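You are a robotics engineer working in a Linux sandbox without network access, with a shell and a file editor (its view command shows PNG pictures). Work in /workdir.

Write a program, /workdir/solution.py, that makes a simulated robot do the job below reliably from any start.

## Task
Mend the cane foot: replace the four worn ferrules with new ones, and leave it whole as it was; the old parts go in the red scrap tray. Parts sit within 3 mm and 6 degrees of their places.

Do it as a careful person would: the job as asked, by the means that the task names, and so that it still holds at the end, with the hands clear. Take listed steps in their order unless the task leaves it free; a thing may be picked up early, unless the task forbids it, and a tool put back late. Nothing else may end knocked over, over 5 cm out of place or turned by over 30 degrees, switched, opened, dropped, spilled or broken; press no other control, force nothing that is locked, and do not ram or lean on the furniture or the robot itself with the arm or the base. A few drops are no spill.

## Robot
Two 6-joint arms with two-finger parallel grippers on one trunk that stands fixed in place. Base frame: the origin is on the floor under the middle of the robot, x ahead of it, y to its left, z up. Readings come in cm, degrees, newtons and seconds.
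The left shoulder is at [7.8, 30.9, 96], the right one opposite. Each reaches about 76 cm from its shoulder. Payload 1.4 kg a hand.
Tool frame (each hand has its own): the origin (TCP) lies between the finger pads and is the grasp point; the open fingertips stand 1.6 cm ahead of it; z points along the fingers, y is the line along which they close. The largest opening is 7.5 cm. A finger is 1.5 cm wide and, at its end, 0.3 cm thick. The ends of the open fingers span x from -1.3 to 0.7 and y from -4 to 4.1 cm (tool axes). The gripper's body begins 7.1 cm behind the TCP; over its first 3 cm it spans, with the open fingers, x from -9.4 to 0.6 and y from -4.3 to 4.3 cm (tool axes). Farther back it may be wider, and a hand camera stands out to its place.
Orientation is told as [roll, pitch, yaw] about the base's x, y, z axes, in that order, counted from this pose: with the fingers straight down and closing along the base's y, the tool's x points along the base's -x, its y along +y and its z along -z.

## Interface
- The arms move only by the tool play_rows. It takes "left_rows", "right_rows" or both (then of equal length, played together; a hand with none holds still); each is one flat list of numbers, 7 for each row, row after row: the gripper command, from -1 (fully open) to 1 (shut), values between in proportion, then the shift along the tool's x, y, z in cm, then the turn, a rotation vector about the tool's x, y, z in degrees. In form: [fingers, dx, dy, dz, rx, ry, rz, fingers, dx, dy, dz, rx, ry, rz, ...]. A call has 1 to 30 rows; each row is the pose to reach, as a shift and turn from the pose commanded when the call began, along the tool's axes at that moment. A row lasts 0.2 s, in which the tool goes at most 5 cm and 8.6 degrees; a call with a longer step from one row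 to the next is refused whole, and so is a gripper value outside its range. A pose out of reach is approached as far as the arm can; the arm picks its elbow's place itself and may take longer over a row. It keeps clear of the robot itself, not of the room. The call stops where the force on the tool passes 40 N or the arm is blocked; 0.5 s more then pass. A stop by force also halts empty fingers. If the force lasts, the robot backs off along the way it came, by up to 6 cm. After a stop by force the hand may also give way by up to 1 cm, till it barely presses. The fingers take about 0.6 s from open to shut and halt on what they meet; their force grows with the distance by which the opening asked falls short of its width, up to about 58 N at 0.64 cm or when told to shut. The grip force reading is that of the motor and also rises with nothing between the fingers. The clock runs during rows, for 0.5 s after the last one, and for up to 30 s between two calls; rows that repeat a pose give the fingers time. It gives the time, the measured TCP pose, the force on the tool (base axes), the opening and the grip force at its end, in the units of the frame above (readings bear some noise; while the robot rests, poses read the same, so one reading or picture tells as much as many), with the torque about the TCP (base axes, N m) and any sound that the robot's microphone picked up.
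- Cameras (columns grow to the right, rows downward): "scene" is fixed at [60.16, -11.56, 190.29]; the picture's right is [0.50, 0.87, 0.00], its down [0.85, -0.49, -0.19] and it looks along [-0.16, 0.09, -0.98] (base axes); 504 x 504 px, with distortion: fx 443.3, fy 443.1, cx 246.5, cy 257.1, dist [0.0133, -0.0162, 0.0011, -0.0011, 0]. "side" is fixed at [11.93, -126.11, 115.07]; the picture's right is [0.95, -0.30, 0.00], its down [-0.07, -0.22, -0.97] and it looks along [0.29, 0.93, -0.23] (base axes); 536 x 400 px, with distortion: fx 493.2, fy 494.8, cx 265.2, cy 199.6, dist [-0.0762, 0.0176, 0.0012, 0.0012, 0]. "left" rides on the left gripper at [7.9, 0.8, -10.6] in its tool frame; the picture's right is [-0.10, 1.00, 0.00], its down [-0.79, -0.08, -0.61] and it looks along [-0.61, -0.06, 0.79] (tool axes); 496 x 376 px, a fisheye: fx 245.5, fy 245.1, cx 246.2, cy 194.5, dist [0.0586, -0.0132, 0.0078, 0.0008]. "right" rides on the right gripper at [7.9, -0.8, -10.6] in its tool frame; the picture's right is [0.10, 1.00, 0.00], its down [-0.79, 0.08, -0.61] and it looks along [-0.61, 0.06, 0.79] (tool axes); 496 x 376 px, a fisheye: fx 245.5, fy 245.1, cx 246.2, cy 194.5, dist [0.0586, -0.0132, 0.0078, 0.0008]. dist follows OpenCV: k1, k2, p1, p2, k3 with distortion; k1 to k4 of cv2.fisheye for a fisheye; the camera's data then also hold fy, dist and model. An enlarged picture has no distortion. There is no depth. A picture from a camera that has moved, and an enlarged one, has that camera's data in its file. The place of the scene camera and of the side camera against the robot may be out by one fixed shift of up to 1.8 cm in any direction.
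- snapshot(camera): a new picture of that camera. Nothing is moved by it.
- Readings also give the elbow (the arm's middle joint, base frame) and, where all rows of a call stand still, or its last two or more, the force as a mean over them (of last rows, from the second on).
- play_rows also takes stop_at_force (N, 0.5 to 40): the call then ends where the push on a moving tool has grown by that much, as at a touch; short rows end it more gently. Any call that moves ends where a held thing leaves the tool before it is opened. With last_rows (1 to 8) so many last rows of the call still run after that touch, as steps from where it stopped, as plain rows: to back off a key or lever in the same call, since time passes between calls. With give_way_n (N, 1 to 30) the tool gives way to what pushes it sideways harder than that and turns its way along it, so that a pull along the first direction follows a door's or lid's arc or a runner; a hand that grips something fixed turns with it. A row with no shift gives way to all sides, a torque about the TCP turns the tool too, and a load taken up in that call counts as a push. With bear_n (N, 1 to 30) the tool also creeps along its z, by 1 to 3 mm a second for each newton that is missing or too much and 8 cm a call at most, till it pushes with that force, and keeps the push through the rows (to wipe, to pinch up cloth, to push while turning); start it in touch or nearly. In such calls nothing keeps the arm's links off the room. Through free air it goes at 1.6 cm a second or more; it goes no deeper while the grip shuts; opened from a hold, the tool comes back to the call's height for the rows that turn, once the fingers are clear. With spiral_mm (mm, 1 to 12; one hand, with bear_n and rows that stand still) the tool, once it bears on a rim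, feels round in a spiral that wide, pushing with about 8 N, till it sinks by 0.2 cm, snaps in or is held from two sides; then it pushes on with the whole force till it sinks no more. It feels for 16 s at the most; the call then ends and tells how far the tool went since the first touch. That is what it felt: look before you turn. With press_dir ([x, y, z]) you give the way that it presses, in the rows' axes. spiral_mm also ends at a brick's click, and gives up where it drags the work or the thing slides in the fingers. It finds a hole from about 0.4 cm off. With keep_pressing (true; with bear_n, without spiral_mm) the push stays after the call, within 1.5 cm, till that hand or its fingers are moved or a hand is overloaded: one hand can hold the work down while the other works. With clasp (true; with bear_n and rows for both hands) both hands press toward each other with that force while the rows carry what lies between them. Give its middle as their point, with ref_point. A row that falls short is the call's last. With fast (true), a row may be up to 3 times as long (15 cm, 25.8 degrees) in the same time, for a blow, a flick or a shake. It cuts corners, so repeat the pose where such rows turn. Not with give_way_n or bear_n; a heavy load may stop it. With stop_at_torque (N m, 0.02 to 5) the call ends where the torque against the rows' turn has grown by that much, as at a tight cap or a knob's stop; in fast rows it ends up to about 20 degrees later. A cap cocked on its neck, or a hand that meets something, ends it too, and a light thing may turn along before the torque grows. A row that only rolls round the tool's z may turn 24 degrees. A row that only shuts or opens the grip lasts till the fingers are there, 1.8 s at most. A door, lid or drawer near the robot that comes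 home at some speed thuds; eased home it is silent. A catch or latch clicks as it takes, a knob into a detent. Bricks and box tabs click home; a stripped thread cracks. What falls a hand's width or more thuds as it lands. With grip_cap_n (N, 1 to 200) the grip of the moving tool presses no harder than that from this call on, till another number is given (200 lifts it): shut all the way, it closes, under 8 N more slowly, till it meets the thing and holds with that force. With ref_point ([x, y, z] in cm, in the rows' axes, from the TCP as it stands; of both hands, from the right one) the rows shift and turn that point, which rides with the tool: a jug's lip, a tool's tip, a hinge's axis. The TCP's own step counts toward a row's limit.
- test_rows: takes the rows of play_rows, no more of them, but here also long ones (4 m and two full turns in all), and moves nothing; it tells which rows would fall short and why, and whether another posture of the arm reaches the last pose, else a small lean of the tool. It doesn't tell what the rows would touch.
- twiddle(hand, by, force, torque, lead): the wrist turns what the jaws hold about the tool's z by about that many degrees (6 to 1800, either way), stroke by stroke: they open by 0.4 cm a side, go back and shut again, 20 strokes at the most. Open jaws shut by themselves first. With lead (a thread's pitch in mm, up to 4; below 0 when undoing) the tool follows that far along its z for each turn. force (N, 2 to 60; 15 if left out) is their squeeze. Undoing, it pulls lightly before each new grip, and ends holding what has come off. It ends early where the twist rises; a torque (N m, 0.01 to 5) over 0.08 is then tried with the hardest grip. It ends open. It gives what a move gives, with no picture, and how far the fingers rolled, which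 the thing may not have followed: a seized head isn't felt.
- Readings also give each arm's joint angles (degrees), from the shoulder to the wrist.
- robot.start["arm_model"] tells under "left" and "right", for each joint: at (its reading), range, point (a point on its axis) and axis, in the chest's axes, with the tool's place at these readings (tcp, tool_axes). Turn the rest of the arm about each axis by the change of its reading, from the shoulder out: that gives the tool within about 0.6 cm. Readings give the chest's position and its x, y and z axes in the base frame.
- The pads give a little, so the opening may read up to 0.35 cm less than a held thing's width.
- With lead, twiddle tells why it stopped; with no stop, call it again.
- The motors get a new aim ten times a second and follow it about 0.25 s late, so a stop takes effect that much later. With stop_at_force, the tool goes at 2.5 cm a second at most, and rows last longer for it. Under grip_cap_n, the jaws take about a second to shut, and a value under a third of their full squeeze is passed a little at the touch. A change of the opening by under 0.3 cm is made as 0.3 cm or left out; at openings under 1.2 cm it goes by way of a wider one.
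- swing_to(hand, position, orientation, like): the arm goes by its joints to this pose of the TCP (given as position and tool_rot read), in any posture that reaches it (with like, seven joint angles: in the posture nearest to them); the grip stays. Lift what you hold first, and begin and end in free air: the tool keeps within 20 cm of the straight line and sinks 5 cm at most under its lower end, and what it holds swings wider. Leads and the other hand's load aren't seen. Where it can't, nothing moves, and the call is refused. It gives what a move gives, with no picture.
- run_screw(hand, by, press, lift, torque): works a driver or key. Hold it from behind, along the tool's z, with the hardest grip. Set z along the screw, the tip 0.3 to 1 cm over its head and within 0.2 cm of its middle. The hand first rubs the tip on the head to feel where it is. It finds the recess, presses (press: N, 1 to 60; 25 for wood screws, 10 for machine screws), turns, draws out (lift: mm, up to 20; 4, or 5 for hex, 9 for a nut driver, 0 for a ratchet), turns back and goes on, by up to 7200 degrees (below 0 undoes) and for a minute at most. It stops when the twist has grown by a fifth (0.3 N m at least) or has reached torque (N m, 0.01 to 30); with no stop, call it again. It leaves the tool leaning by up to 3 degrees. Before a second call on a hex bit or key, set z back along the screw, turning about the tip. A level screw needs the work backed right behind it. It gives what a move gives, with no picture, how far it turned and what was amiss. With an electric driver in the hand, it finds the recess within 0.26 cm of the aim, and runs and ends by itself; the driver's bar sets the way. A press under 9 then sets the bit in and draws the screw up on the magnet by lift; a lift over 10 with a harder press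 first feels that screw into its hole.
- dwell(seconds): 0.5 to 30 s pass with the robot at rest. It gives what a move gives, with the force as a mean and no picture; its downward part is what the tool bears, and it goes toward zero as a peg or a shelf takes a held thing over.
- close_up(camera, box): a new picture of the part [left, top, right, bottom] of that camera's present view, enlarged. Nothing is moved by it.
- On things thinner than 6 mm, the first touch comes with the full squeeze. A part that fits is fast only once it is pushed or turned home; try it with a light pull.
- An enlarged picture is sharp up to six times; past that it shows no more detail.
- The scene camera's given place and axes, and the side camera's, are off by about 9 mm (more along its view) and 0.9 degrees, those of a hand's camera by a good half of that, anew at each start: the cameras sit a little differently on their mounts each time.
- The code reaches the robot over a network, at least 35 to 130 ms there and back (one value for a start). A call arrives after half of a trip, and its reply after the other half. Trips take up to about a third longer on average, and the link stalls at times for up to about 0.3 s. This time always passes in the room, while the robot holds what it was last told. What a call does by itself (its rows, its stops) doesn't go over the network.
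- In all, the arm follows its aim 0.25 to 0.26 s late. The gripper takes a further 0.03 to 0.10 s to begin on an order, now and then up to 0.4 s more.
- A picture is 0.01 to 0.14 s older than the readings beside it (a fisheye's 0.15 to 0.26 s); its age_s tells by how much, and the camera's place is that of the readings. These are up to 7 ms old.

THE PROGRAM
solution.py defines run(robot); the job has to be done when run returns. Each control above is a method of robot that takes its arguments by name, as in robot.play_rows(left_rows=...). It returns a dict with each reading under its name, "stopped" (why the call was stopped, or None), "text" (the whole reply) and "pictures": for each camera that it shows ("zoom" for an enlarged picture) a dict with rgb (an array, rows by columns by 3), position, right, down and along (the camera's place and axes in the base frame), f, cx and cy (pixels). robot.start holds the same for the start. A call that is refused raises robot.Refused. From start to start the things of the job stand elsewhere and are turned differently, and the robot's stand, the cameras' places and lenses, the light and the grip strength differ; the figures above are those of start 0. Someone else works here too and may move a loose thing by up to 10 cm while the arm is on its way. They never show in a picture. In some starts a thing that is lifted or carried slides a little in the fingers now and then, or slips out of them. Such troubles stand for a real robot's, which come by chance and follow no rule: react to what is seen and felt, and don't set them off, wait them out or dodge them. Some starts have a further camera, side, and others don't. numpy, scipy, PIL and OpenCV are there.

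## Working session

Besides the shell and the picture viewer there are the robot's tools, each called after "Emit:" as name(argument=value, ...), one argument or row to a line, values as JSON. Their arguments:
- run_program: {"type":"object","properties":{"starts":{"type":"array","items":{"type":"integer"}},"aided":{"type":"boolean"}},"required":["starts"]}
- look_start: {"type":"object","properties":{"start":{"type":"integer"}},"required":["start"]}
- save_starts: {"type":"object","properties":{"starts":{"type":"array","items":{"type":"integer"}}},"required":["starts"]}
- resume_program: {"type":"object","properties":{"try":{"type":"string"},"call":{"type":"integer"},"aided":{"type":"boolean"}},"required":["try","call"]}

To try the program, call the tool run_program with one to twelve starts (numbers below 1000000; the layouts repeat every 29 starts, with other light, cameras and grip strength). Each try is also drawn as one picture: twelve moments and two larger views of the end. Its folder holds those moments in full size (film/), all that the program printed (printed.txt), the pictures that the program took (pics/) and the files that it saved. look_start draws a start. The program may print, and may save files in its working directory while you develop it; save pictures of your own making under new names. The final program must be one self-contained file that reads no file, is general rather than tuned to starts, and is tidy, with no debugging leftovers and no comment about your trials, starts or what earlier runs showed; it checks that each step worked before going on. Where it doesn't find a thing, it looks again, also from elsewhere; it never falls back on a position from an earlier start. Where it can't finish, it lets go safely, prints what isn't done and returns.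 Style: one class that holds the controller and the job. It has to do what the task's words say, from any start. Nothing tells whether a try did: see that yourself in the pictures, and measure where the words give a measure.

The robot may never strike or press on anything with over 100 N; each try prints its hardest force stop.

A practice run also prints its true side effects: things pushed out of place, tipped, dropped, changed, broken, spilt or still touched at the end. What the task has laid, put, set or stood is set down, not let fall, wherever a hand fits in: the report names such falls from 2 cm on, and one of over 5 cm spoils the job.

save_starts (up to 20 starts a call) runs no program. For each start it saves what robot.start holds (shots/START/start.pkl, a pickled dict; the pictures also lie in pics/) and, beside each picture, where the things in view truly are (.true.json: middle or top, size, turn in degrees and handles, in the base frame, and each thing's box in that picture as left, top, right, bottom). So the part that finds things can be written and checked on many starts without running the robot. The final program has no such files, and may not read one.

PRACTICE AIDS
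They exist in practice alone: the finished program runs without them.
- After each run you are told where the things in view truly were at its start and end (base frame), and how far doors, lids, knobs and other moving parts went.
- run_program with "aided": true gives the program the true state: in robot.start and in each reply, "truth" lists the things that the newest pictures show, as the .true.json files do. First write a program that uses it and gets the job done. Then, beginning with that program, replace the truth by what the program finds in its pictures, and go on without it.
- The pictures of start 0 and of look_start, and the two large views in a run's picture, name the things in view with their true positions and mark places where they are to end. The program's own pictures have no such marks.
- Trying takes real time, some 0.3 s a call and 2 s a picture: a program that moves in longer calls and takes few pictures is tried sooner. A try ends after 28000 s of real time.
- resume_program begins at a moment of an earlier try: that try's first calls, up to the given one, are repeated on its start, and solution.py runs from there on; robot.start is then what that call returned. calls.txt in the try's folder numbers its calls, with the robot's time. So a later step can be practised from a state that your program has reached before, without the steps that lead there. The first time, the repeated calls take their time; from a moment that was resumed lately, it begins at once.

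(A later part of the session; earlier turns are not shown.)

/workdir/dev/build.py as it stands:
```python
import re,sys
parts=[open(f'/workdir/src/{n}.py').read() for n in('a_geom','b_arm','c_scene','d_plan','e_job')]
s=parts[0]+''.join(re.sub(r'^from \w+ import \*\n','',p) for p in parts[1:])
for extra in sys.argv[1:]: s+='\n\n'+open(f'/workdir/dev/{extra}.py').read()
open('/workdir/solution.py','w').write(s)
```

```bash
cd /workdir; ls; ls src dev; wc -l src/*.py; python dev/build.py dbg; wc -l solution.py
```

```text
dev
pics
runs
shots
solution.py
src
start0
dev:
a1.py
a2.py
a3.py
a4.py
a5.py
a6.py
a7.py
b1.py
b2.py
b3.py
base0.py
bl.py
build.py
c1.py
c2.py
c3.py
cam0.py
dbg.py
e1.py
e2.py
e3.py
fz.py
gr.py
jt.py
k1.py
k2.py
kin.py
lg.py
m1.png
m2.png
m3.png
mkexp.py
mkjob.py
mock.py
mont.py
pn.py
po.py
r1.py
s1.py
s2.py
s3.py
s4.py
s5.py
s6.py
sl.py
solution_010.py
sp.py
sum.py
tr.sh
vis.py

src:
a_geom.py
b_arm.py
c_scene.py
d_plan.py
e_job.py
  294 src/a_geom.py
   92 src/b_arm.py
  184 src/c_scene.py
  169 src/d_plan.py
  862 src/e_job.py
 1601 total
1682 solution.py
```

```bash
cd /workdir; cat src/a_geom.py src/b_arm.py
```

```text
"""Mend a four-legged cane foot: pull off the worn ferrules, scrap them, push on new ones.

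Lengths are in cm and angles in radians, unless a name or comment says degrees.
A ferrule's axis points from its open mouth to its head.
"""
from contextlib import suppress
from itertools import chain
from types import SimpleNamespace as Record

import cv2
import numpy as np
from scipy.linalg import block_diag
from scipy.spatial.transform import Rotation

HANDS = ("left", "right")
UP = np.array([0.0, 0.0, 1.0])
FINGERS_DOWN = np.diag([-1.0, 1.0, -1.0])
rad = np.radians

# The parts. A solid is a list of convex pieces, each a list of (radius, place along the axis).
FERRULE = ([(1.2, -2.0), (1.4, 0.85)], [(1.4, 0.85), (1.6, 1.05), (1.6, 1.85), (1.45, 2.0)])
ROD = ([(0.8, -3.6), (0.8, 0.0)],)      # the straight end of a leg, from its top down


# ---------------------------------------------------------------- geometry

def unit(v):
    v = np.asarray(v, float)
    return v / (np.linalg.norm(v, axis=-1, keepdims=True) + 1e-12)


def turn(vector):
    """Rotation matrices of rotation vectors."""
    vector = np.asarray(vector, float)
    return Rotation.from_rotvec(vector.reshape(-1, 3)).as_matrix().reshape(vector.shape[:-1] + (3, 3))


def turn_vector(matrix):
    return Rotation.from_matrix(matrix).as_rotvec()


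def turn_between(a, b):
    """The smallest rotation that takes direction a to direction b."""
    return turn(unit(np.cross(a, b)) * angle_between(a, b))


def angle_between(a, b):
    return np.arccos(np.clip(np.sum(unit(a) * unit(b), axis=-1), -1, 1))


def frame_along(axis):
    """Rotations whose third column is the axis, and whose first is level."""
    first = unit(np.cross(UP + [1e-6, 0, 0], axis))
    return np.stack([first, np.cross(axis, first), axis], axis=-1)


def heading(angle):
    angle = np.asarray(angle, float)
    return np.stack([np.cos(angle), np.sin(angle), 0 * angle], axis=-1)


def tool_rotation(azimuth, tilt, lean=0.0):
    """Fingers pointing down, tipped by tilt toward the azimuth, then leant sideways about that direction."""
    azimuth, tilt, lean = (np.asarray(a, float)[..., None] for a in np.broadcast_arrays(azimuth, tilt, lean))
    return turn(azimuth * UP) @ turn(lean * [1, 0, 0]) @ turn(tilt * [0, -1, 0]) @ FINGERS_DOWN


def grid(*values):
    """Every combination of the values, as one flat array for each."""
    return [a.ravel() for a in np.meshgrid(*values, indexing="ij")]


# ---------------------------------------------------------------- cameras

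def view_of(picture):
    u, _, v = np.linalg.svd(np.array([picture["right"], picture["down"], picture["along"]], float).T)
    return Record(rgb=np.asarray(picture["rgb"]), pos=np.array(picture["position"], float), rot=u @ v,
                  f=np.array([picture["f"], picture.get("fy", picture["f"])], float),
                  c=np.array([picture["cx"], picture["cy"]], float),
                  model=picture.get("model"), dist=picture.get("dist"), slopes={},
                  hidden=np.zeros(np.shape(picture["rgb"])[:2], np.float32))


def distort(view, xy):
    """From the ideal image plane to the lens's."""
    r2 = np.sum(xy ** 2, axis=-1, keepdims=True)
    if view.model == "fisheye":
        r = np.sqrt(r2) + 1e-9
        t = np.arctan(r)
        return xy * t / r * np.polyval([*view.dist[::-1], 1.0], t * t)
    if view.model == "radial":
        k1, k2, p1, p2, k3 = view.dist
        r2 = np.minimum(r2, 1.5)
        slant = 2 * (xy[..., :1] * p2 + xy[..., 1:] * p1)
        return xy * (np.polyval([k3, k2, k1, 1.0], r2) + slant) + r2 * [p2, p1]
    return xy


def project(view, points):
    local = (np.asarray(points, float) - view.pos) @ view.rot
    return distort(view, local[..., :2] / np.maximum(local[..., 2:], 1e-3)) * view.f + view.c


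def on_level(view, pixels, height):
    """Where the rays through these pixels meet a level plane."""
    goal = (np.asarray(pixels, float) - view.c) / view.f
    xy = goal.copy()
    for _ in range(20):
        xy = xy + (goal - distort(view, xy))
    ray = np.concatenate([xy, np.ones_like(xy[..., :1])], axis=-1) @ view.rot.T
    return view.pos + ray * (height - view.pos[2]) / ray[..., 2:]


def in_picture(view, pixels, margin=2):
    height, width = view.rgb.shape[:2]
    return np.all((pixels > margin) & (pixels < np.array([width, height]) - 1 - margin), axis=-1)


def sample(image, pixels):
    """Interpolated values of an image at an array of pixels."""
    flat = np.clip(pixels, -9999, 9999).astype(np.float32).reshape(-1, 2)
    padded = np.resize(flat, (-(-len(flat) // 1000), 1000, 2))
    values = cv2.remap(image, padded, None, cv2.INTER_LINEAR, borderMode=cv2.BORDER_CONSTANT)
    return values.reshape((-1,) + image.shape[2:])[:len(flat)].reshape(pixels.shape[:-1] + image.shape[2:])


def tones(rgb):
    """Log brightness, and warmth (log of red over blue), which shadows hardly lower."""
    rgb = rgb.astype(np.float32) + 10
    return np.dstack([np.log(rgb.mean(axis=2)), np.log(rgb[..., 0] / rgb[..., 2])])


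# ---------------------------------------------------------------- fitting outlines to pictures

def solid_outline(solid, count=130, floor=-np.inf):
    """An outline function for a turned solid: points on its silhouette, and outward normals in the picture.

    Whatever lies lower along the axis than floor is left out."""
    angles = np.linspace(0, 2 * np.pi, 96, endpoint=False)
    pieces = [np.concatenate([r * heading(angles) + s * UP for r, s in rings]) for rings in solid]

    def outline(view, pos, rot):
        hulls = []
        for piece in pieces:
            pixels = project(view, pos + piece @ rot.T)
            order = cv2.convexHull(pixels.astype(np.float32), returnPoints=False).ravel()
            order = np.append(order, order[0])
            hulls.append((piece[order], pixels[order]))
        spacing = sum(np.linalg.norm(np.diff(p, axis=0), axis=1).sum() for _, p in hulls) / count
        points, normals = [], []
        for k, (corners, pixels) in enumerate(hulls):
            steps = np.diff(pixels, axis=0)
            run = np.r_[0, np.cumsum(np.linalg.norm(steps, axis=1))]
            at = np.arange(spacing / 2, run[-1], spacing)
            side = np.searchsorted(run, at) - 1
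            part = ((at - run[side]) / (run[side + 1] - run[side]))[:, None]
            point = corners[side] + part * (corners[side + 1] - corners[side])
            pixel = pixels[side] + part * steps[side]
            normal = unit(steps[side, ::-1] * [1, -1])
            normal *= np.sign(np.sum(normal * (pixel - pixels.mean(axis=0)), axis=1))[:, None]
            keep = point[:, 2] > floor
            for _, other in hulls[:k] + hulls[k + 1:]:
                other = other.astype(np.float32)
                keep &= [cv2.pointPolygonTest(other, (float(u), float(v)), True) < -1 for u, v in pixel]
            points.append(point[keep])
            normals.append(normal[keep])
        return pos + np.concatenate(points) @ rot.T, np.concatenate(normals)

    return outline


def joined_outline(*outlines):
    return lambda view, pos, rot: tuple(map(np.concatenate, zip(*(outline(view, pos, rot) for outline in outlines))))


def line_outline(lines, spacing=0.2):
    """An outline function for fixed polylines; outward is to the left of their way in the picture."""
    starts, ways = [], []
    for line in lines:
        for a, b in zip(line[:-1], line[1:]):
            count = max(1, round(np.linalg.norm(b - a) / spacing))
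            starts += [a + (b - a) * (k + 0.5) / count for k in range(count)]
            ways += [unit(b - a)] * count
    starts, ways = np.array(starts), np.array(ways)

    def outline(view, pos, rot):
        points = pos + starts @ rot.T
        along = project(view, points + 0.01 * ways @ rot.T) - project(view, points)
        return points, unit(along[:, ::-1] * [1, -1])

    return outline


def edge_strength(view, pixels, normals, blur, shade):
    """How much the picture looks like the rim of a thing of that shade at each pixel, from about 0 to 1."""
    blur = 2 ** (round(2 * np.log2(blur)) / 2)
    if blur not in view.slopes:
        smooth = cv2.GaussianBlur(tones(view.rgb), (0, 0), blur) * np.float32(2.5 * blur / 8)
        view.slopes[blur] = np.dstack([cv2.Sobel(smooth, -1, 1, 0), cv2.Sobel(smooth, -1, 0, 1)])
    slopes = sample(view.slopes[blur], pixels)
    nx, ny = normals[:, :1].astype(np.float32), normals[:, 1:].astype(np.float32)
    across = slopes[..., :2] * nx + slopes[..., 2:] * ny
    along = np.abs(slopes[..., :2] * ny - slopes[..., 2:] * nx)
    light, warm = across[..., 0], across[..., 1]
    if shade == "black":
        step = light + 1.5 * warm
    elif shade == "grey":
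        step = np.abs(light) + np.maximum(2.5 * warm, -warm)
    else:
        step = 1.5 * np.abs(light) + 1.5 * np.abs(warm)
    return np.maximum(np.tanh((step - 0.7 * (along[..., 0] + along[..., 1])) / 0.6), -0.2)


def linearise(view, outline, pos, rot, basis):
    """The outline's visible pixels, their normals, how they move with each column of the basis, and their share."""
    points, normals = outline(view, pos, rot)
    pixels = project(view, points)
    seen = in_picture(view, pixels, 3) & (sample(view.hidden, pixels) < 0.5)
    points, normals, pixels = points[seen], normals[seen], pixels[seen]
    moves = basis[:3].T[:, None] + np.cross(basis[3:].T[:, None], points - pos)
    return pixels, normals, (project(view, points + 0.01 * moves) - pixels) / 0.01, seen.mean()


def fit_outline(view, outline, pos, rots, spread, lean, shade, frame=np.eye(3), tries=3, flaw=lambda pos, rot: 0):
    """The pose near pos and one of the rots at which the outline best follows the picture's edges.

    spread (cm) and lean (radians) tell how unsure the given pose is along and about the frame's axes.
    The result's score is about 1 for a crisp, whole outline, less the flaw of that pose."""
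    rng = np.random.default_rng(0)
    basis = block_diag(frame * spread, frame * lean)

    def posed(rot, z):
        change = basis @ z
        return pos + change[:3], turn(change[3:]) @ rot

    def search(rot, z, offsets, blur):
        pixels, normals, motion, _ = linearise(view, outline, *posed(rot, z), basis)
        if len(pixels) < 12:
            return z + offsets, np.full(len(offsets), -1.0), np.zeros((len(offsets), 2))
        some = slice(None, None, max(1, len(pixels) // 50))
        moved = (offsets @ motion[:, some].reshape(6, -1)).reshape(len(offsets), -1, 2)
        score = edge_strength(view, pixels[some] + moved, normals[some], blur, shade).mean(axis=1)
        return z + offsets, score - 0.006 * np.sum((z + offsets) ** 2, axis=1), moved.mean(axis=1)

    pixels, _, motion, _ = linearise(view, outline, pos, rots[0], basis)
    best = Record(pos=pos, rot=rots[0], axis=rots[0][:, 2], score=0.0, rank=-1.0)
    if len(pixels) < 12:
        return best
    reach = np.sqrt(np.mean(np.sum(motion ** 2, axis=2), axis=1)) + 1e-6
    coarse = float(np.clip(reach.max() / 7, 1.5, np.ptp(pixels, axis=0).max() / 18 + 1.5))
    offsets = rng.normal(size=(max(1200, 7000 // len(rots)), 6)) * np.where(reach > 0.6 * reach.max(), 1.5, 0.9)
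    zs, scores, shifts = map(np.concatenate, zip(*(search(rot, np.zeros(6), offsets, coarse) for rot in rots)))
    rots = np.repeat(rots, len(offsets), axis=0)
    for _ in range(tries):
        first = int(np.argmax(scores))
        z, rot, cloud = zs[first], rots[first], np.diag(np.minimum(1.0, 2.5 * coarse / reach))
        scores[(np.linalg.norm(shifts - shifts[first], axis=1) < 3 * coarse) & (rots[:, :, 2] @ rot[:, 2] > 0.8)] = -9
        for blur in np.geomspace(coarse, 1.4, 5):
            tried, score, _ = search(rot, z, rng.normal(size=(500, len(cloud))) @ cloud, blur)
            elite = tried[np.argsort(-score)[:25]]
            z = elite[:8].mean(axis=0)
            cloud = np.vstack([(elite - z) / 4, np.diag(np.minimum(0.3, 0.3 * blur / reach))])
        for width in (4.0, 3.0, 2.0, 2.0):
            z = z + snap_to_edges(view, *linearise(view, outline, *posed(rot, z), basis)[:3], z, width, shade)
        place, rot = posed(rot, z)
        pixels, normals, _, seen = linearise(view, outline, place, rot, basis)
        if len(pixels) >= 12:
            score = float(edge_strength(view, pixels, normals, 1.4, shade).mean()) * min(1.0, seen / 0.45)
            score -= flaw(place, rot)
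            if score - 0.004 * z @ z > best.rank:
                best = Record(pos=place, rot=rot, axis=unit(rot[:, 2]), score=score, rank=score - 0.004 * z @ z)
    return best


def snap_to_edges(view, pixels, normals, motion, z, width, shade):
    """One least-squares step that lays the outline on the nearest edges, to a fraction of a pixel."""
    if len(pixels) < 12:
        return np.zeros(6)
    offsets = np.arange(-width - 1, width + 1.01, 0.5)
    line = pixels + offsets[:, None, None] * normals
    smooth = cv2.GaussianBlur(view.rgb.astype(np.float32), (0, 0), 1.0)
    slope = np.linalg.norm(sample(smooth, line + 0.5 * normals) - sample(smooth, line - 0.5 * normals), axis=2)
    peak = np.argmax(slope[1:-1] * np.exp(-0.5 * (offsets[1:-1, None] / width) ** 2), axis=0) + 1
    column = np.arange(len(pixels))
    before, top, after = (slope[peak + k, column] for k in (-1, 0, 1))
    found = offsets[peak] + 0.5 * np.clip((after - before) / (2 * (2 * top - before - after) + 1e-6), -1, 1)
    trust = np.clip(edge_strength(view, line[peak, column], normals, 1.4, shade), 0, 1) * 40 / len(pixels)
    trust *= top >= np.maximum(before, after) - 0.5
    slopes = np.sum(motion * normals, axis=2).T
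    step = np.zeros(6)
    for scale in (width, width / 2, width / 3, width / 3):
        weight = 4 * trust / (1 + ((found - slopes @ step) / scale) ** 2) ** 2
        step = np.linalg.solve(slopes.T * weight @ slopes + np.eye(6), slopes.T @ (weight * found) - z)
    return step
from a_geom import *


# ---------------------------------------------------------------- the arms
# Joint vectors: bearing, upper arm's rise, elbow, wrist pitch, wrist yaw, wrist roll.

FINGERS_AHEAD = np.array([[0.0, 0, 1], [0, 1, 0], [-1, 0, 0]])
TUCKED = rad([108, -95, -85, 0, 0])                 # all joints but the bearing, with the hand drawn in
FRICTION = rad([0.35, 0.8, 0.85, 1.1, 0.6, 0.6])    # how far a moving joint trails its command, to begin with

STIFFNESS = np.array([80.0, 80, 80, 10, 10, 10])    # N m per radian


def read_pose(reading, hand):
    rot = Rotation.from_euler("xyz", reading[hand + "_tool_rot"], degrees=True).as_matrix() @ FINGERS_DOWN
    return np.array(reading[hand + "_position"], float), rot


def arm_geometry(start, hand):
    """Link lengths and joint limits, from the robot's own model."""
    model = start["arm_model"][hand]
    real = np.linalg.norm(model["axis"], axis=1) > 0.5
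    axes = unit(np.array(model["axis"])[real])
    points = np.array(model["point"])[real] + start["chest position"]
    tcp = np.array(model["tcp"]) + start["chest position"]
    rot = Rotation.from_matrix(np.array(model["tool_axes"]).T).as_matrix()
    ahead = unit((points[3] - points[0]) * [1, 1, 0])
    wrist = points[4] + axes[4] * (axes[4] @ (points[5] - points[4]))
    places = [(p - points[0]) @ ahead + 1j * p[2] for p in (*points[1:4], wrist)]
    arm = Record(base=points[0] * [1, 1, 0], shoulder=places[0], links=np.abs(np.diff(places)),
                 wrist=(wrist - tcp) @ rot, limits=np.tile([[-9.0], [9.0]], 6))
    joints = inverse(arm, tcp, rot)[0]
    signs = np.sign(np.sum(axes * turn_vector(forward(arm, joints + 0.01 * np.eye(6))[1] @ rot.T), axis=1))
    travel = rad(np.array(model["range"])[real] - np.array(model["at"])[real, None])
    arm.limits = np.sort(joints + signs * travel.T, axis=0)
    return arm


def skeleton(arm, joints):
    """The shoulder, elbow, pitch joint and wrist centre."""
    steps = arm.links * np.exp(1j * np.cumsum(joints[..., 1:4], axis=-1))
    places = arm.shoulder + np.concatenate([0 * steps[..., :1], np.cumsum(steps, axis=-1)], axis=-1)
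    return arm.base + places.real[..., None] * heading(joints[..., :1]) + places.imag[..., None] * UP


def forward(arm, joints):
    angles = np.stack([-joints[..., 1:4].sum(axis=-1), joints[..., 4], joints[..., 5]], axis=-1)
    wrist = Rotation.from_euler("YZX", angles.reshape(-1, 3)).as_matrix().reshape(angles.shape + (3,))
    rot = turn(joints[..., :1] * UP) @ wrist @ FINGERS_AHEAD
    return skeleton(arm, joints)[..., 3, :] - rot @ arm.wrist, rot


def inverse(arm, pos, rot):
    """The joints for tool poses, and how far they are from the nearest limit (below zero: out of reach)."""
    wrist = pos + rot @ arm.wrist - arm.base
    bearing = np.arctan2(wrist[..., 1], wrist[..., 0])
    m = turn(-bearing[..., None] * UP) @ rot @ FINGERS_AHEAD.T
    pitch = np.arctan2(m[..., 2, 0], m[..., 0, 0])
    yaw, roll = np.arcsin(np.clip(m[..., 1, 0], -1, 1)), np.arctan2(-m[..., 1, 2], m[..., 1, 1])
    upper, fore, neck = arm.links
    span = np.hypot(wrist[..., 0], wrist[..., 1]) + 1j * wrist[..., 2] - neck * np.exp(1j * pitch) - arm.shoulder
    elbow = -np.arccos(np.clip((np.abs(span) ** 2 - upper ** 2 - fore ** 2) / (2 * upper * fore), -1, 0.995))
    rise = np.angle(span / (upper + fore * np.exp(1j * elbow)))
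    joints = np.stack([bearing, rise, elbow, pitch - rise - elbow, yaw, roll], axis=-1)
    margin = np.minimum(joints - arm.limits[0], arm.limits[1] - joints).min(axis=-1)
    return joints, np.minimum(margin, rad(4) * (upper + fore - 0.5 - np.abs(span)))


def strain(arm, joints, force):
    """How far past a posture the joints must be commanded for the tool to exert a force, and no twist."""
    levers = (forward(arm, joints + 1e-4 * np.eye(6))[0] - forward(arm, joints)[0]) / 1e-4 / 100
    return levers @ force / STIFFNESS


def row_counts(arm, path):
    """How many rows each step of a path of postures takes at full speed."""
    pos, rot = forward(arm, path)
    cosine = (np.sum(rot[..., 1:, :, :] * rot[..., :-1, :, :], axis=(-1, -2)) - 1) / 2
    return np.maximum(np.linalg.norm(np.diff(pos, axis=-2), axis=-1) / 4.2, np.arccos(np.clip(cosine, -1, 1)) / rad(7.4))


def paced(arm, path, pace):
    """One posture for each row along a path, setting off and arriving gently."""
    if len(path) == 2:
        path = np.linspace(*path, 8)
    run = np.r_[0, np.cumsum(row_counts(arm, path))] / pace
    for count in range(1, 999):
        rows = np.arange(count)
        strides = np.minimum(1, np.minimum((rows + 1) / 1.5, (count - rows) / 2.5))
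        if strides.sum() >= run[-1]:
            break
    return np.stack([np.interp(np.cumsum(strides) / strides.sum() * run[-1], run, joint) for joint in path.T], axis=1)
```

```bash
cd /workdir; cat src/c_scene.py src/d_plan.py
```

```text
from b_arm import *


# ---------------------------------------------------------------- finding things on the table

LEG_PLACES = np.array([[-6.0, -8.5, 0], [-6, 8.5, 0], [6, 8.5, 0], [6, -8.5, 0]])
TRAY_HALF, TRAY_HEIGHT = np.array([10.0, 7.5]), 3.5
BOARD_HALF, BOARD_HEIGHT = 6.25, 1.2
PEG_PLACES = np.array([[-3.0, -3, 0], [-3, 3, 0], [3, 3, 0], [3, -3, 0]])
CELL = 1 / 3                                # of the plan, a picture of the work area from straight above
PLAN_CORNER = np.array([-15.0, -100.0])
PLAN_XY = PLAN_CORNER + CELL * np.dstack(np.mgrid[:330, :600])


def plan_of(view, height, image=None):
    points = np.dstack([PLAN_XY, np.full(PLAN_XY.shape[:2], height)])
    return sample(view.rgb if image is None else image, project(view, points))


def plan_value(plan, points):
    return sample(plan.astype(np.float32), (np.asarray(points)[..., :2] - PLAN_CORNER)[..., ::-1] / CELL)


def ring_mean(plan, inner, outer):
    radius = np.hypot(*np.mgrid[-12:13, -12:13]) * CELL
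    ring = ((radius >= inner) & (radius <= outer)).astype(np.float32)
    return cv2.filter2D(plan.astype(np.float32), -1, ring / ring.sum())


def peaks(plan, count, apart):
    """The highest points of a plan, no two closer than apart, as x, y and value."""
    plan, found = plan.copy(), []
    for _ in range(count):
        row, column = np.unravel_index(np.argmax(plan), plan.shape)
        found.append([*PLAN_XY[row, column], plan[row, column]])
        cv2.circle(plan, (int(column), int(row)), int(apart / CELL), -9.0, -1)
    return np.array(found)


def redness(rgb):
    """Above 0.25 on the tray, near zero on grey, below zero on wood."""
    logs = np.log(rgb.astype(np.float32) + 10)
    return logs[..., 0] - 2 * logs[..., 1] + logs[..., 2]


def depth_inside(mask):
    """How far each place of a plan lies inside a region; below zero outside it."""
    mask = mask.astype(np.uint8)
    inside, outside = (np.minimum(cv2.distanceTransform(m, cv2.DIST_L2, 5), 999) for m in (mask, 1 - mask))
    return CELL * (inside - outside)


def largest_region(mask):
    count, labels, stats, _ = cv2.connectedComponentsWithStats(mask.astype(np.uint8))
    return labels == 1 + np.argmax(stats[1:, cv2.CC_STAT_AREA]) if count > 1 else labels > 0


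def filled_hull(mask):
    filled = np.zeros(mask.shape, np.uint8)
    if mask.any():
        cv2.fillConvexPoly(filled, cv2.convexHull(cv2.findNonZero(mask.astype(np.uint8))), 1)
    return filled > 0


def table_regions(view, table):
    """How deep each place lies inside the table's top, and inside the leaflet that stands on it."""
    plan = plan_of(view, table)
    light, warmth = np.moveaxis(tones(plan), 2, 0)
    wood = (warmth > 0.55) & (redness(plan) < -0.05)
    lit = np.percentile(light[wood], 80)
    wood = ring_mean(wood & (light > lit - 0.5), 0, 2) > 0.95
    top = depth_inside(filled_hull(wood & largest_region(depth_inside(wood) > -10))) > -1.5
    pale = (warmth < 0.5) & (light > lit - 0.3) & (plan_of(view, table, view.hidden) < 0.5)
    printed = ring_mean(pale, 0, 3) * ring_mean(pale & (light > ring_mean(light, 0, 1) + 0.08), 0, 4)
    paper = filled_hull(largest_region(ring_mean(pale & top & (ring_mean(printed > 0.04, 0, 4) > 0.1), 0, 1) > 0.7))
    return depth_inside(top), depth_inside(paper)


def rubber_spots(plan):
    """How much each place looks like a ferrule: a dull or dark patch among warm or bright tones."""
    light, warmth = np.moveaxis(tones(plan), 2, 0)
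    darker, duller = (ring_mean(tone, 2.3, 3.3) - ring_mean(tone, 0, 1.2) for tone in (light, np.minimum(warmth, 0.9)))
    contrast = duller + 0.25 * np.minimum(darker, 1) + 2 * np.minimum(darker + 0.1, 0)
    ground = ring_mean((warmth > 0.55) | (light > np.percentile(light, 90)), 2.3, 4)
    return contrast * np.minimum(ground / 0.7, 1) * (ring_mean(plan.any(axis=2), 0, 2) > 0.99)


def looks_worn(view, ferrule):
    """Worn ferrules are grey, hardly darker than the table; new ones are black."""
    ways = heading(rad(np.arange(0, 360, 15)))
    light = tones(view.rgb)[..., 0]
    own, around = (sample(light, project(view, ferrule.pos + reach * ways)) for reach in (0.8, 2.8))
    return bool(np.median(own) - np.percentile(around, 60) > -0.5)


def shifted(plan, offset):
    """The plan's values at an offset from each place."""
    return cv2.warpAffine(plan, np.c_[np.eye(2), -offset[1::-1] / CELL], plan.shape[::-1])


def guess_cane(view, height):
    """The tops of four worn ferrules on the corners of the foot's rectangle, and how clear the faintest is.

    A worn top is a colourless bull's-eye: a bright dot, a dark ring and a pale rim."""
    plan = plan_of(view, height)
    light, warmth = np.moveaxis(tones(plan), 2, 0)
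    ways = heading(rad(np.arange(0, 360, 45)))
    ring = np.array([shifted(light, 0.8 * way) for way in ways])
    rim = np.array([shifted(light, 1.25 * way) for way in ways])
    eyes = np.minimum(light - ring.max(axis=0), 0.15) + np.minimum(np.sort(rim - ring, axis=0)[2], 0.05)
    eyes -= np.maximum(ring_mean(warmth, 0, 1.3) - 0.5, 0) + np.maximum(ring.std(axis=0) - 0.06, 0)
    tops = peaks(eyes, 30, 2.5)[:, :2] @ [1, 1j]
    first, second = (ends[:, None] for ends in grid(tops, tops))
    shape = LEG_PLACES @ [1, 1j, 0]
    stretch = (first - second) / 2 / shape[0]
    corners = (first + second) / 2 + stretch * shape
    corners = np.dstack([corners.real, corners.imag, np.full(corners.shape, height)])
    clearness = plan_value(cv2.dilate(eyes, np.ones((3, 3))), corners)
    score = np.where(np.abs(np.abs(stretch[:, 0]) - 1) < 0.18, clearness.min(axis=1) + clearness.mean(axis=1), -9)
    best = int(np.argmax(score))
    return view.pos + (corners[best] - view.pos) / np.abs(stretch[best]), float(clearness[best].min())


def find_tray(view, table, area):
    """The tray's middle and yaw whose silhouette best covers the red in a picture, and the share of it seen red."""
    reddest = cv2.blur(((redness(plan_of(view, table + 2)) > 0.25) & area).astype(np.float32), (45, 45))
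    middle, around = peaks(reddest, 1, 1)[0], np.arange(-21, 21.1, 0.75)
    pixels = project(view, np.r_[middle[:2], table + TRAY_HEIGHT] + np.c_[tuple(grid(around, around, [0]))])
    pixels = pixels[in_picture(view, pixels) & (sample(view.hidden, pixels) < 0.5)]
    if len(pixels) < 20:
        return Record(share=0.0)
    colours = sample(cv2.blur(view.rgb, (3, 3)), pixels)[None]
    red, warmth = redness(colours)[0], tones(colours)[0, :, 1]
    evidence = np.clip((red - 0.18) / 0.15, -1, 1) * np.where(red > 0.18, 1, np.clip((warmth - 0.4) / 0.2, 0, 1))
    levels = [((on_level(view, pixels, table + height) @ [1, 1j, 0]).astype(np.complex64), TRAY_HALF - inset)
              for height, inset in ((TRAY_HEIGHT, 0.0), (0.5, 0.7))]
    rng = np.random.default_rng(0)
    tried = np.c_[middle[:2] + 2.5 * rng.normal(size=(1500, 2)), rng.uniform(0, np.pi, 1500)]
    for width in (1.0, 0.5, 0.25, 0.1, 0.0):
        inside = False
        for places, half in levels:
            local = (places - (tried[:, :2] @ [1, 1j])[:, None]) * np.exp(-1j * tried[:, 2:])
            inside = inside | (np.abs(local.real) < half[0]) & (np.abs(local.imag) < half[1])
        order = np.argsort(1.5 * np.linalg.norm(tried[:, :2] - middle[:2], axis=1) - inside @ evidence)
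        share = np.sum(evidence[inside[order[0]]] > 0.5) / max(inside[order[0]].sum(), 60)
        tried = np.repeat(tried[order[:15]], 15, axis=0) + width * rng.normal(size=(225, 3)) * [1, 1, 0.1]
    return Record(pos=np.r_[tried[0, :2], table], yaw=tried[0, 2], share=float(share))


def depth_in_tray(tray, points):
    """How far inside the tray's rim the points lie, as seen from above."""
    return np.min(TRAY_HALF - np.abs((points[..., :2] - tray.pos[:2]) @ turn(tray.yaw * UP)[:2, :2]), axis=-1)


def tray_has_moved(view, tray):
    """Whether red shows well outside the place where the tray stood, or wood well inside it."""
    height, depth = tray.pos[2] + 2, depth_in_tray(tray, PLAN_XY)
    plan = plan_of(view, height)
    red, wood = redness(plan) > 0.25, (redness(plan) < -0.05) & (tones(plan)[..., 1] > 0.55)
    amiss = (red & (depth < -2) & (depth > -12)) | (wood & (depth > 2))
    return np.sum(amiss & (plan_of(view, height, view.hidden) < 0.5)) * CELL ** 2 > 8


def find_board(view, table):
    """The peg board is wood on wood: it is told by its straight rim and its four pegs."""
    plan = plan_of(view, table + BOARD_HEIGHT)
    light, warmth = np.moveaxis(tones(plan), 2, 0)
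    wood = cv2.erode(((warmth > 0.6) & (redness(plan) < 0.1)).astype(np.float32), np.ones((3, 3)))
    smooth = cv2.GaussianBlur(light, (0, 0), 0.7)
    slope = np.dstack([cv2.Sobel(smooth, -1, 0, 1), cv2.Sobel(smooth, -1, 1, 0)]) / 8
    knobs = np.minimum(ring_mean(np.minimum(np.linalg.norm(slope, axis=2), 0.08) * wood, 0.3, 1.0), 0.04)
    offsets = CELL * np.dstack(np.mgrid[-32:33, -32:33]) @ [1, 1j]
    best = Record(score=-1.0)
    for yaw in rad(np.arange(0, 90, 4)):
        local, score = offsets * np.exp(-1j * yaw), 0
        for across, along, normal in ((local.real, local.imag, yaw), (local.imag, local.real, yaw + np.pi / 2)):
            edge = np.abs(slope @ heading(normal)[:2]) - np.abs(slope @ heading(normal + np.pi / 2)[:2])
            rim = (np.abs(np.abs(across) - BOARD_HALF - 0.1) < 0.35) & (np.abs(along) < BOARD_HALF)
            score = score + cv2.filter2D((np.clip(edge, -0.04, 0.04) * wood).astype(np.float32), -1, rim / rim.sum())
        pegs = np.min([shifted(knobs, turn(yaw * UP) @ peg) for peg in PEG_PLACES], axis=0)
        x, y, value = peaks(score + pegs, 1, 1)[0]
        if value > best.score:
            best = Record(pos=np.array([x, y, table]), yaw=yaw, score=value)
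    return best
from c_scene import *


# ---------------------------------------------------------------- room for the hand

FOOT_HEIGHT = 12.4                          # from the table to a seated ferrule's top
ROD_TOP = 0.8                               # from a seated ferrule's middle to the top of the leg in it
FULL_OPENING = 7.5
FIRM_GRIP, LIGHT_GRIP = 200, 3              # N; off its leg, a ferrule gives in a firm grip and no longer fits
RELAY = 3.0                                 # what laying a ferrule down and taking it anew adds to a plan's cost
HOVER = 5.0                                 # how far above a grasp the hand stops to look
PINCH = np.array([-0.2, 0.0, 0.7])          # where the pads meet a ferrule, in the tool frame
LENS = np.array([7.9, 0.0, -10.6])          # roughly where a hand's camera is, in the tool frame
LYING = rad(82)                             # between the vertical and the axis of a ferrule that lies flat
HEAD, NECK, WAIST = 1.4, 1.05, -0.4         # places along a ferrule's axis at which it is taken

# Balls (x, y, z, radius) that cover the hand, in the tool frame. A finger's y counts from its pad.
FINGER_BALLS = np.array([
    (-0.35, 0.15, 1.35, 0.25), (0.35, 0.15, 1.3, 0.25), (-1.2, 0.2, 0.4, 0.35), (0.35, 0.2, 0.2, 0.35),
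    (-2.2, 0.4, -1.2, 0.55), (0.1, 0.4, -1.2, 0.6), (-3.2, 0.7, -3.0, 0.8), (-0.3, 0.8, -3.0, 1.0),
    (-1.0, 1.9, -5.8, 1.8), (-4.4, 1.2, -5.6, 1.4), (-8.2, 0.6, -6.5, 1.1)])
BODY_BALLS = np.array([(x, y, -8.7, 1.9) for x in (-7.6, -4.4, -1.2) for y in (-2.6, 2.6)] + [
    (-4.4, 0, -12, 3.2), (2, 0, -12, 0.7), (5, 0, -12, 0.7), (9, 0, -12, 2.3)])


def arm_balls(arm, joints, opening, hold=None):
    """Balls that cover the hand, what it holds, and the arm; the last three are the upper arm's."""
    finger = FINGER_BALLS + [0, opening / 2, 0, 0]
    load = [] if hold is None else [(*(hold.pos + s * hold.axis), 1.6) for s in (-1, 1)]
    hand = np.vstack([finger, finger * [1, -1, 1, 1], *load, BODY_BALLS])
    doubt = 0.06 * np.maximum(np.linalg.norm(hand[:, :3], axis=1) - 2, 0)
    pos, rot = forward(arm, joints)
    shoulder, elbow, neck, wrist = np.moveaxis(skeleton(arm, joints), -2, 0)
    pitch = joints[..., 1:4].sum(axis=-1)[..., None]
    motor = wrist + 5.5 * (np.cos(pitch) * UP - np.sin(pitch) * heading(joints[..., 0]))
    links = [wrist, motor, *np.linspace(neck, elbow, 5), *np.linspace(elbow, shoulder, 4)[1:]]
    centres = np.concatenate([pos[..., None, :] + hand[:, :3] @ np.swapaxes(rot, -1, -2), np.stack(links, axis=-2)], -2)
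    return centres, np.r_[hand[:, 3] + doubt, 4.5, 5.0, [6.0] * 5, [5.0] * 3]


def block(pos, half, rot=np.eye(3), rounding=0.0, soft=False):
    """A rounded box that is in the way. Touching a soft one does no harm, but may spoil a grasp."""
    return Record(pos=np.asarray(pos, float), half=np.asarray(half, float), rot=rot, rounding=rounding, soft=soft)


def bar(a, b, radius, soft=False):
    return block((a + b) / 2, [0, 0, np.linalg.norm(b - a) / 2], frame_along(unit(b - a)), radius, soft)


def distance_to(obstacle, points):
    beyond = np.abs((points - obstacle.pos) @ obstacle.rot) - obstacle.half
    x, y, z = np.moveaxis(beyond, -1, 0)
    outside = np.maximum(beyond, 0)
    inside = np.minimum(np.maximum(np.maximum(x, y), z), 0)
    return np.sqrt(np.einsum("...i,...i", outside, outside)) + inside - obstacle.rounding


def gaps(room, arm, joints, opening, hold=None):
    """For each posture, the smallest gaps to the table, to hard things and to soft things."""
    centres, radii = arm_balls(arm, joints, opening, hold)
    camera, upper_arm = centres[:, -11], centres[:, -4:]
    hard = np.linalg.norm(upper_arm - camera[:, None], axis=2).min(axis=1) - 7.5
    centres, radii = centres[:, :-3], radii[:-3]
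    height = centres[..., 2] - room.table
    soft = np.min((height - 2.5 * plan_value(room.paper, centres)) / 2.7 - radii, axis=1)
    for obstacle in room.blocks:
        which = np.flatnonzero(distance_to(obstacle, centres[:, -12]) < 25)
        least = soft if obstacle.soft else hard
        least[which] = np.minimum(least[which], np.min(distance_to(obstacle, centres[which]) - radii, axis=1))
    return np.min(height - radii, axis=1), hard, soft


def pose_costs(room, arm, pos, rot, opening, rises=(0, HOVER / 2, HOVER)):
    """How awkward each tool pose is, the way straight down to it included; infinite where it can't be done."""
    costs = np.full(len(pos), np.inf)
    which = np.flatnonzero((rot[:, 2, 2] < -np.cos(rad(66))) & (np.abs(rot[:, 2, 1]) < 0.3))
    joints, margin = inverse(arm, pos[which] + np.multiply.outer(rises, UP)[:, None], rot[which])
    margin = margin.min(axis=0)
    reached = margin > rad(4)
    if not reached.any():
        return costs
    which, joints, margin = which[reached], joints[:, reached], margin[reached]
    table, hard, soft = (gap.reshape(len(rises), -1).min(axis=0) for gap in gaps(room, arm, joints.reshape(-1, 6), opening))
    sight = pos[which] + np.multiply.outer([0.3, 0.45, 0.6, 0.75], rot[which] @ LENS + HOVER * UP)
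    clear = np.min([distance_to(obstacle, sight).min(axis=0) for obstacle in room.blocks if not obstacle.soft], axis=0)
    cost = (3 * np.maximum(1 - margin / rad(16), 0) ** 2 + 4 * np.maximum(0.55 - table, 0)
            + 3 * np.maximum(1 - hard / 2, 0) ** 2 + 2 * np.maximum(0.7 - soft, 0) + 2 * np.maximum(1.3 - clear, 0)
            + 3 * np.abs(rot[which, 2, 1]) + (rot[which, 2, 0] + 0.25) ** 2 + 0.1 * joints[0, :, 5] ** 2
            + 6 * np.maximum(-joints[0, :, 2] - rad(128), 0))
    costs[which] = np.where((table > 0.15) & (hard > 0), cost, np.inf)
    return costs


def ferrule_axis(way, tilt):
    way, tilt = np.broadcast_arrays(way, tilt)
    return np.sin(tilt)[..., None] * heading(way) + np.cos(tilt)[..., None] * UP


def hold_across(slope, place, pinch=PINCH):
    """A ferrule between the pads; it would stand mouth down with the tool tilted by slope."""
    axis = -np.array([np.sin(slope), 0, np.cos(slope)])
    return Record(pos=pinch - place * axis, axis=axis, width=3.2, cost=1.5 if place == WAIST else 0.0)


def hold_askew(way, tilt):
    """A lying ferrule end to end or aslant between the pads, for places where the hand can't turn far enough."""
    return Record(pos=PINCH + [0, 0, 0.2], axis=ferrule_axis(way, LYING) @ tool_rotation(0, tilt),
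                  width=4.0 * abs(np.sin(way)) + 3.2 * abs(np.cos(way)), cost=1.5 + 3 * abs(np.sin(2 * way)))


def place_held(hold):
    """Where the pads are on a ferrule: how far along its axis, and how far off it."""
    offset = PINCH - hold.pos
    return offset @ hold.axis, np.linalg.norm(np.cross(offset, hold.axis))


NECK_HOLDS = [hold_across(slope, NECK) for slope in rad(np.arange(-180, 180, 5))]
HOLDS = (NECK_HOLDS + [hold_across(slope, WAIST) for slope in rad(np.arange(-180, 180, 5))]
         + list(map(hold_askew, *grid(rad([-155, -115, -90, -65, -25, 25, 65, 90, 115, 155]), rad([5, 20, 35, 45])))))


def tool_poses(hold, places, axes):
    """The tool poses that put a held ferrule at each place with each axis: one for every roll about that axis."""
    first = unit(np.cross([0, 1.0, 0] if abs(hold.axis[1]) < 0.7 else UP, hold.axis))
    inside = np.stack([np.cross(hold.axis, first), -first, hold.axis])
    rot = frame_along(axes)[:, None] @ (turn(rad(np.arange(0, 360, 7.5))[:, None] * UP) @ inside)
    return places[:, None] - rot @ hold.pos, rot


def best_poses(room, arm, holds, places, axes, **how):
    """For each hold and each pose of the ferrule: the least cost, and the tool pose that has it."""
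    pos, rot = (np.array(part) for part in zip(*(tool_poses(hold, places, axes) for hold in holds)))
    costs = np.empty(pos.shape[:3])
    for width in {hold.width for hold in holds}:
        some = np.array([hold.width == width for hold in holds])
        costs[some] = pose_costs(room, arm, pos[some].reshape(-1, 3), rot[some].reshape(-1, 3, 3), width + 1.6,
                                 **how).reshape(costs[some].shape)
    best = (*np.indices(costs.shape[:2]), np.argmin(costs, axis=2))
    return costs[best], pos[best], rot[best]


def resting_height(axis):
    """How high a ferrule's middle is when its lowest point touches the ground."""
    radius, place = np.concatenate(FERRULE).T
    return np.max(radius * np.hypot(axis[..., :1], axis[..., 1:2]) - place * axis[..., 2:], axis=-1)


def route(room, arm, goal):
    """The stretches of a short, safe way from the arm's posture to the goal, or None."""
    def ways_out(joints):
        pos, rot = forward(arm, joints)
        rises = np.array([3.0, 7, 12, 18])[:, None]
        raised, margin = inverse(arm, pos + rises * UP - rises ** 2 / 40 * heading(joints[0]), np.tile(rot, (4, 1, 1)))
        return [joints, *raised[margin > 0], np.r_[joints[0], TUCKED]]

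    corners = np.array([(arm.joints, a, b, goal) for a in ways_out(arm.joints) for b in ways_out(goal)])
    stretches = [np.linspace(corners[:, k], corners[:, k + 1], count, axis=1) for k, count in enumerate((8, 30, 8))]
    paths = np.concatenate(stretches, axis=1)
    gap = np.min(gaps(room, arm, paths.reshape(-1, 6), arm.opening, arm.hold), axis=0).reshape(len(paths), -1)
    risk = 12 * np.exp(-np.maximum(gap, -5) / 0.8)
    if arm.hold:                            # what slips out should stay on the table
        places = forward(arm, paths)[0]
        height = places[..., 2] - room.table
        risk += 0.1 * height + 0.3 * np.maximum(0.7 * height + 2 - plan_value(room.tabletop, places), 0)
    cost = np.sum(row_counts(arm, paths) * (1 + risk[:, 1:]), axis=1)
    best = int(np.argmin(cost))
    if gap[best].min() < min(0, gap[best, 0], gap[best, -1]) - 0.7:
        return None
    return [stretch[best] for stretch in stretches if np.ptp(stretch[best], axis=0).max() > 1e-6]
```

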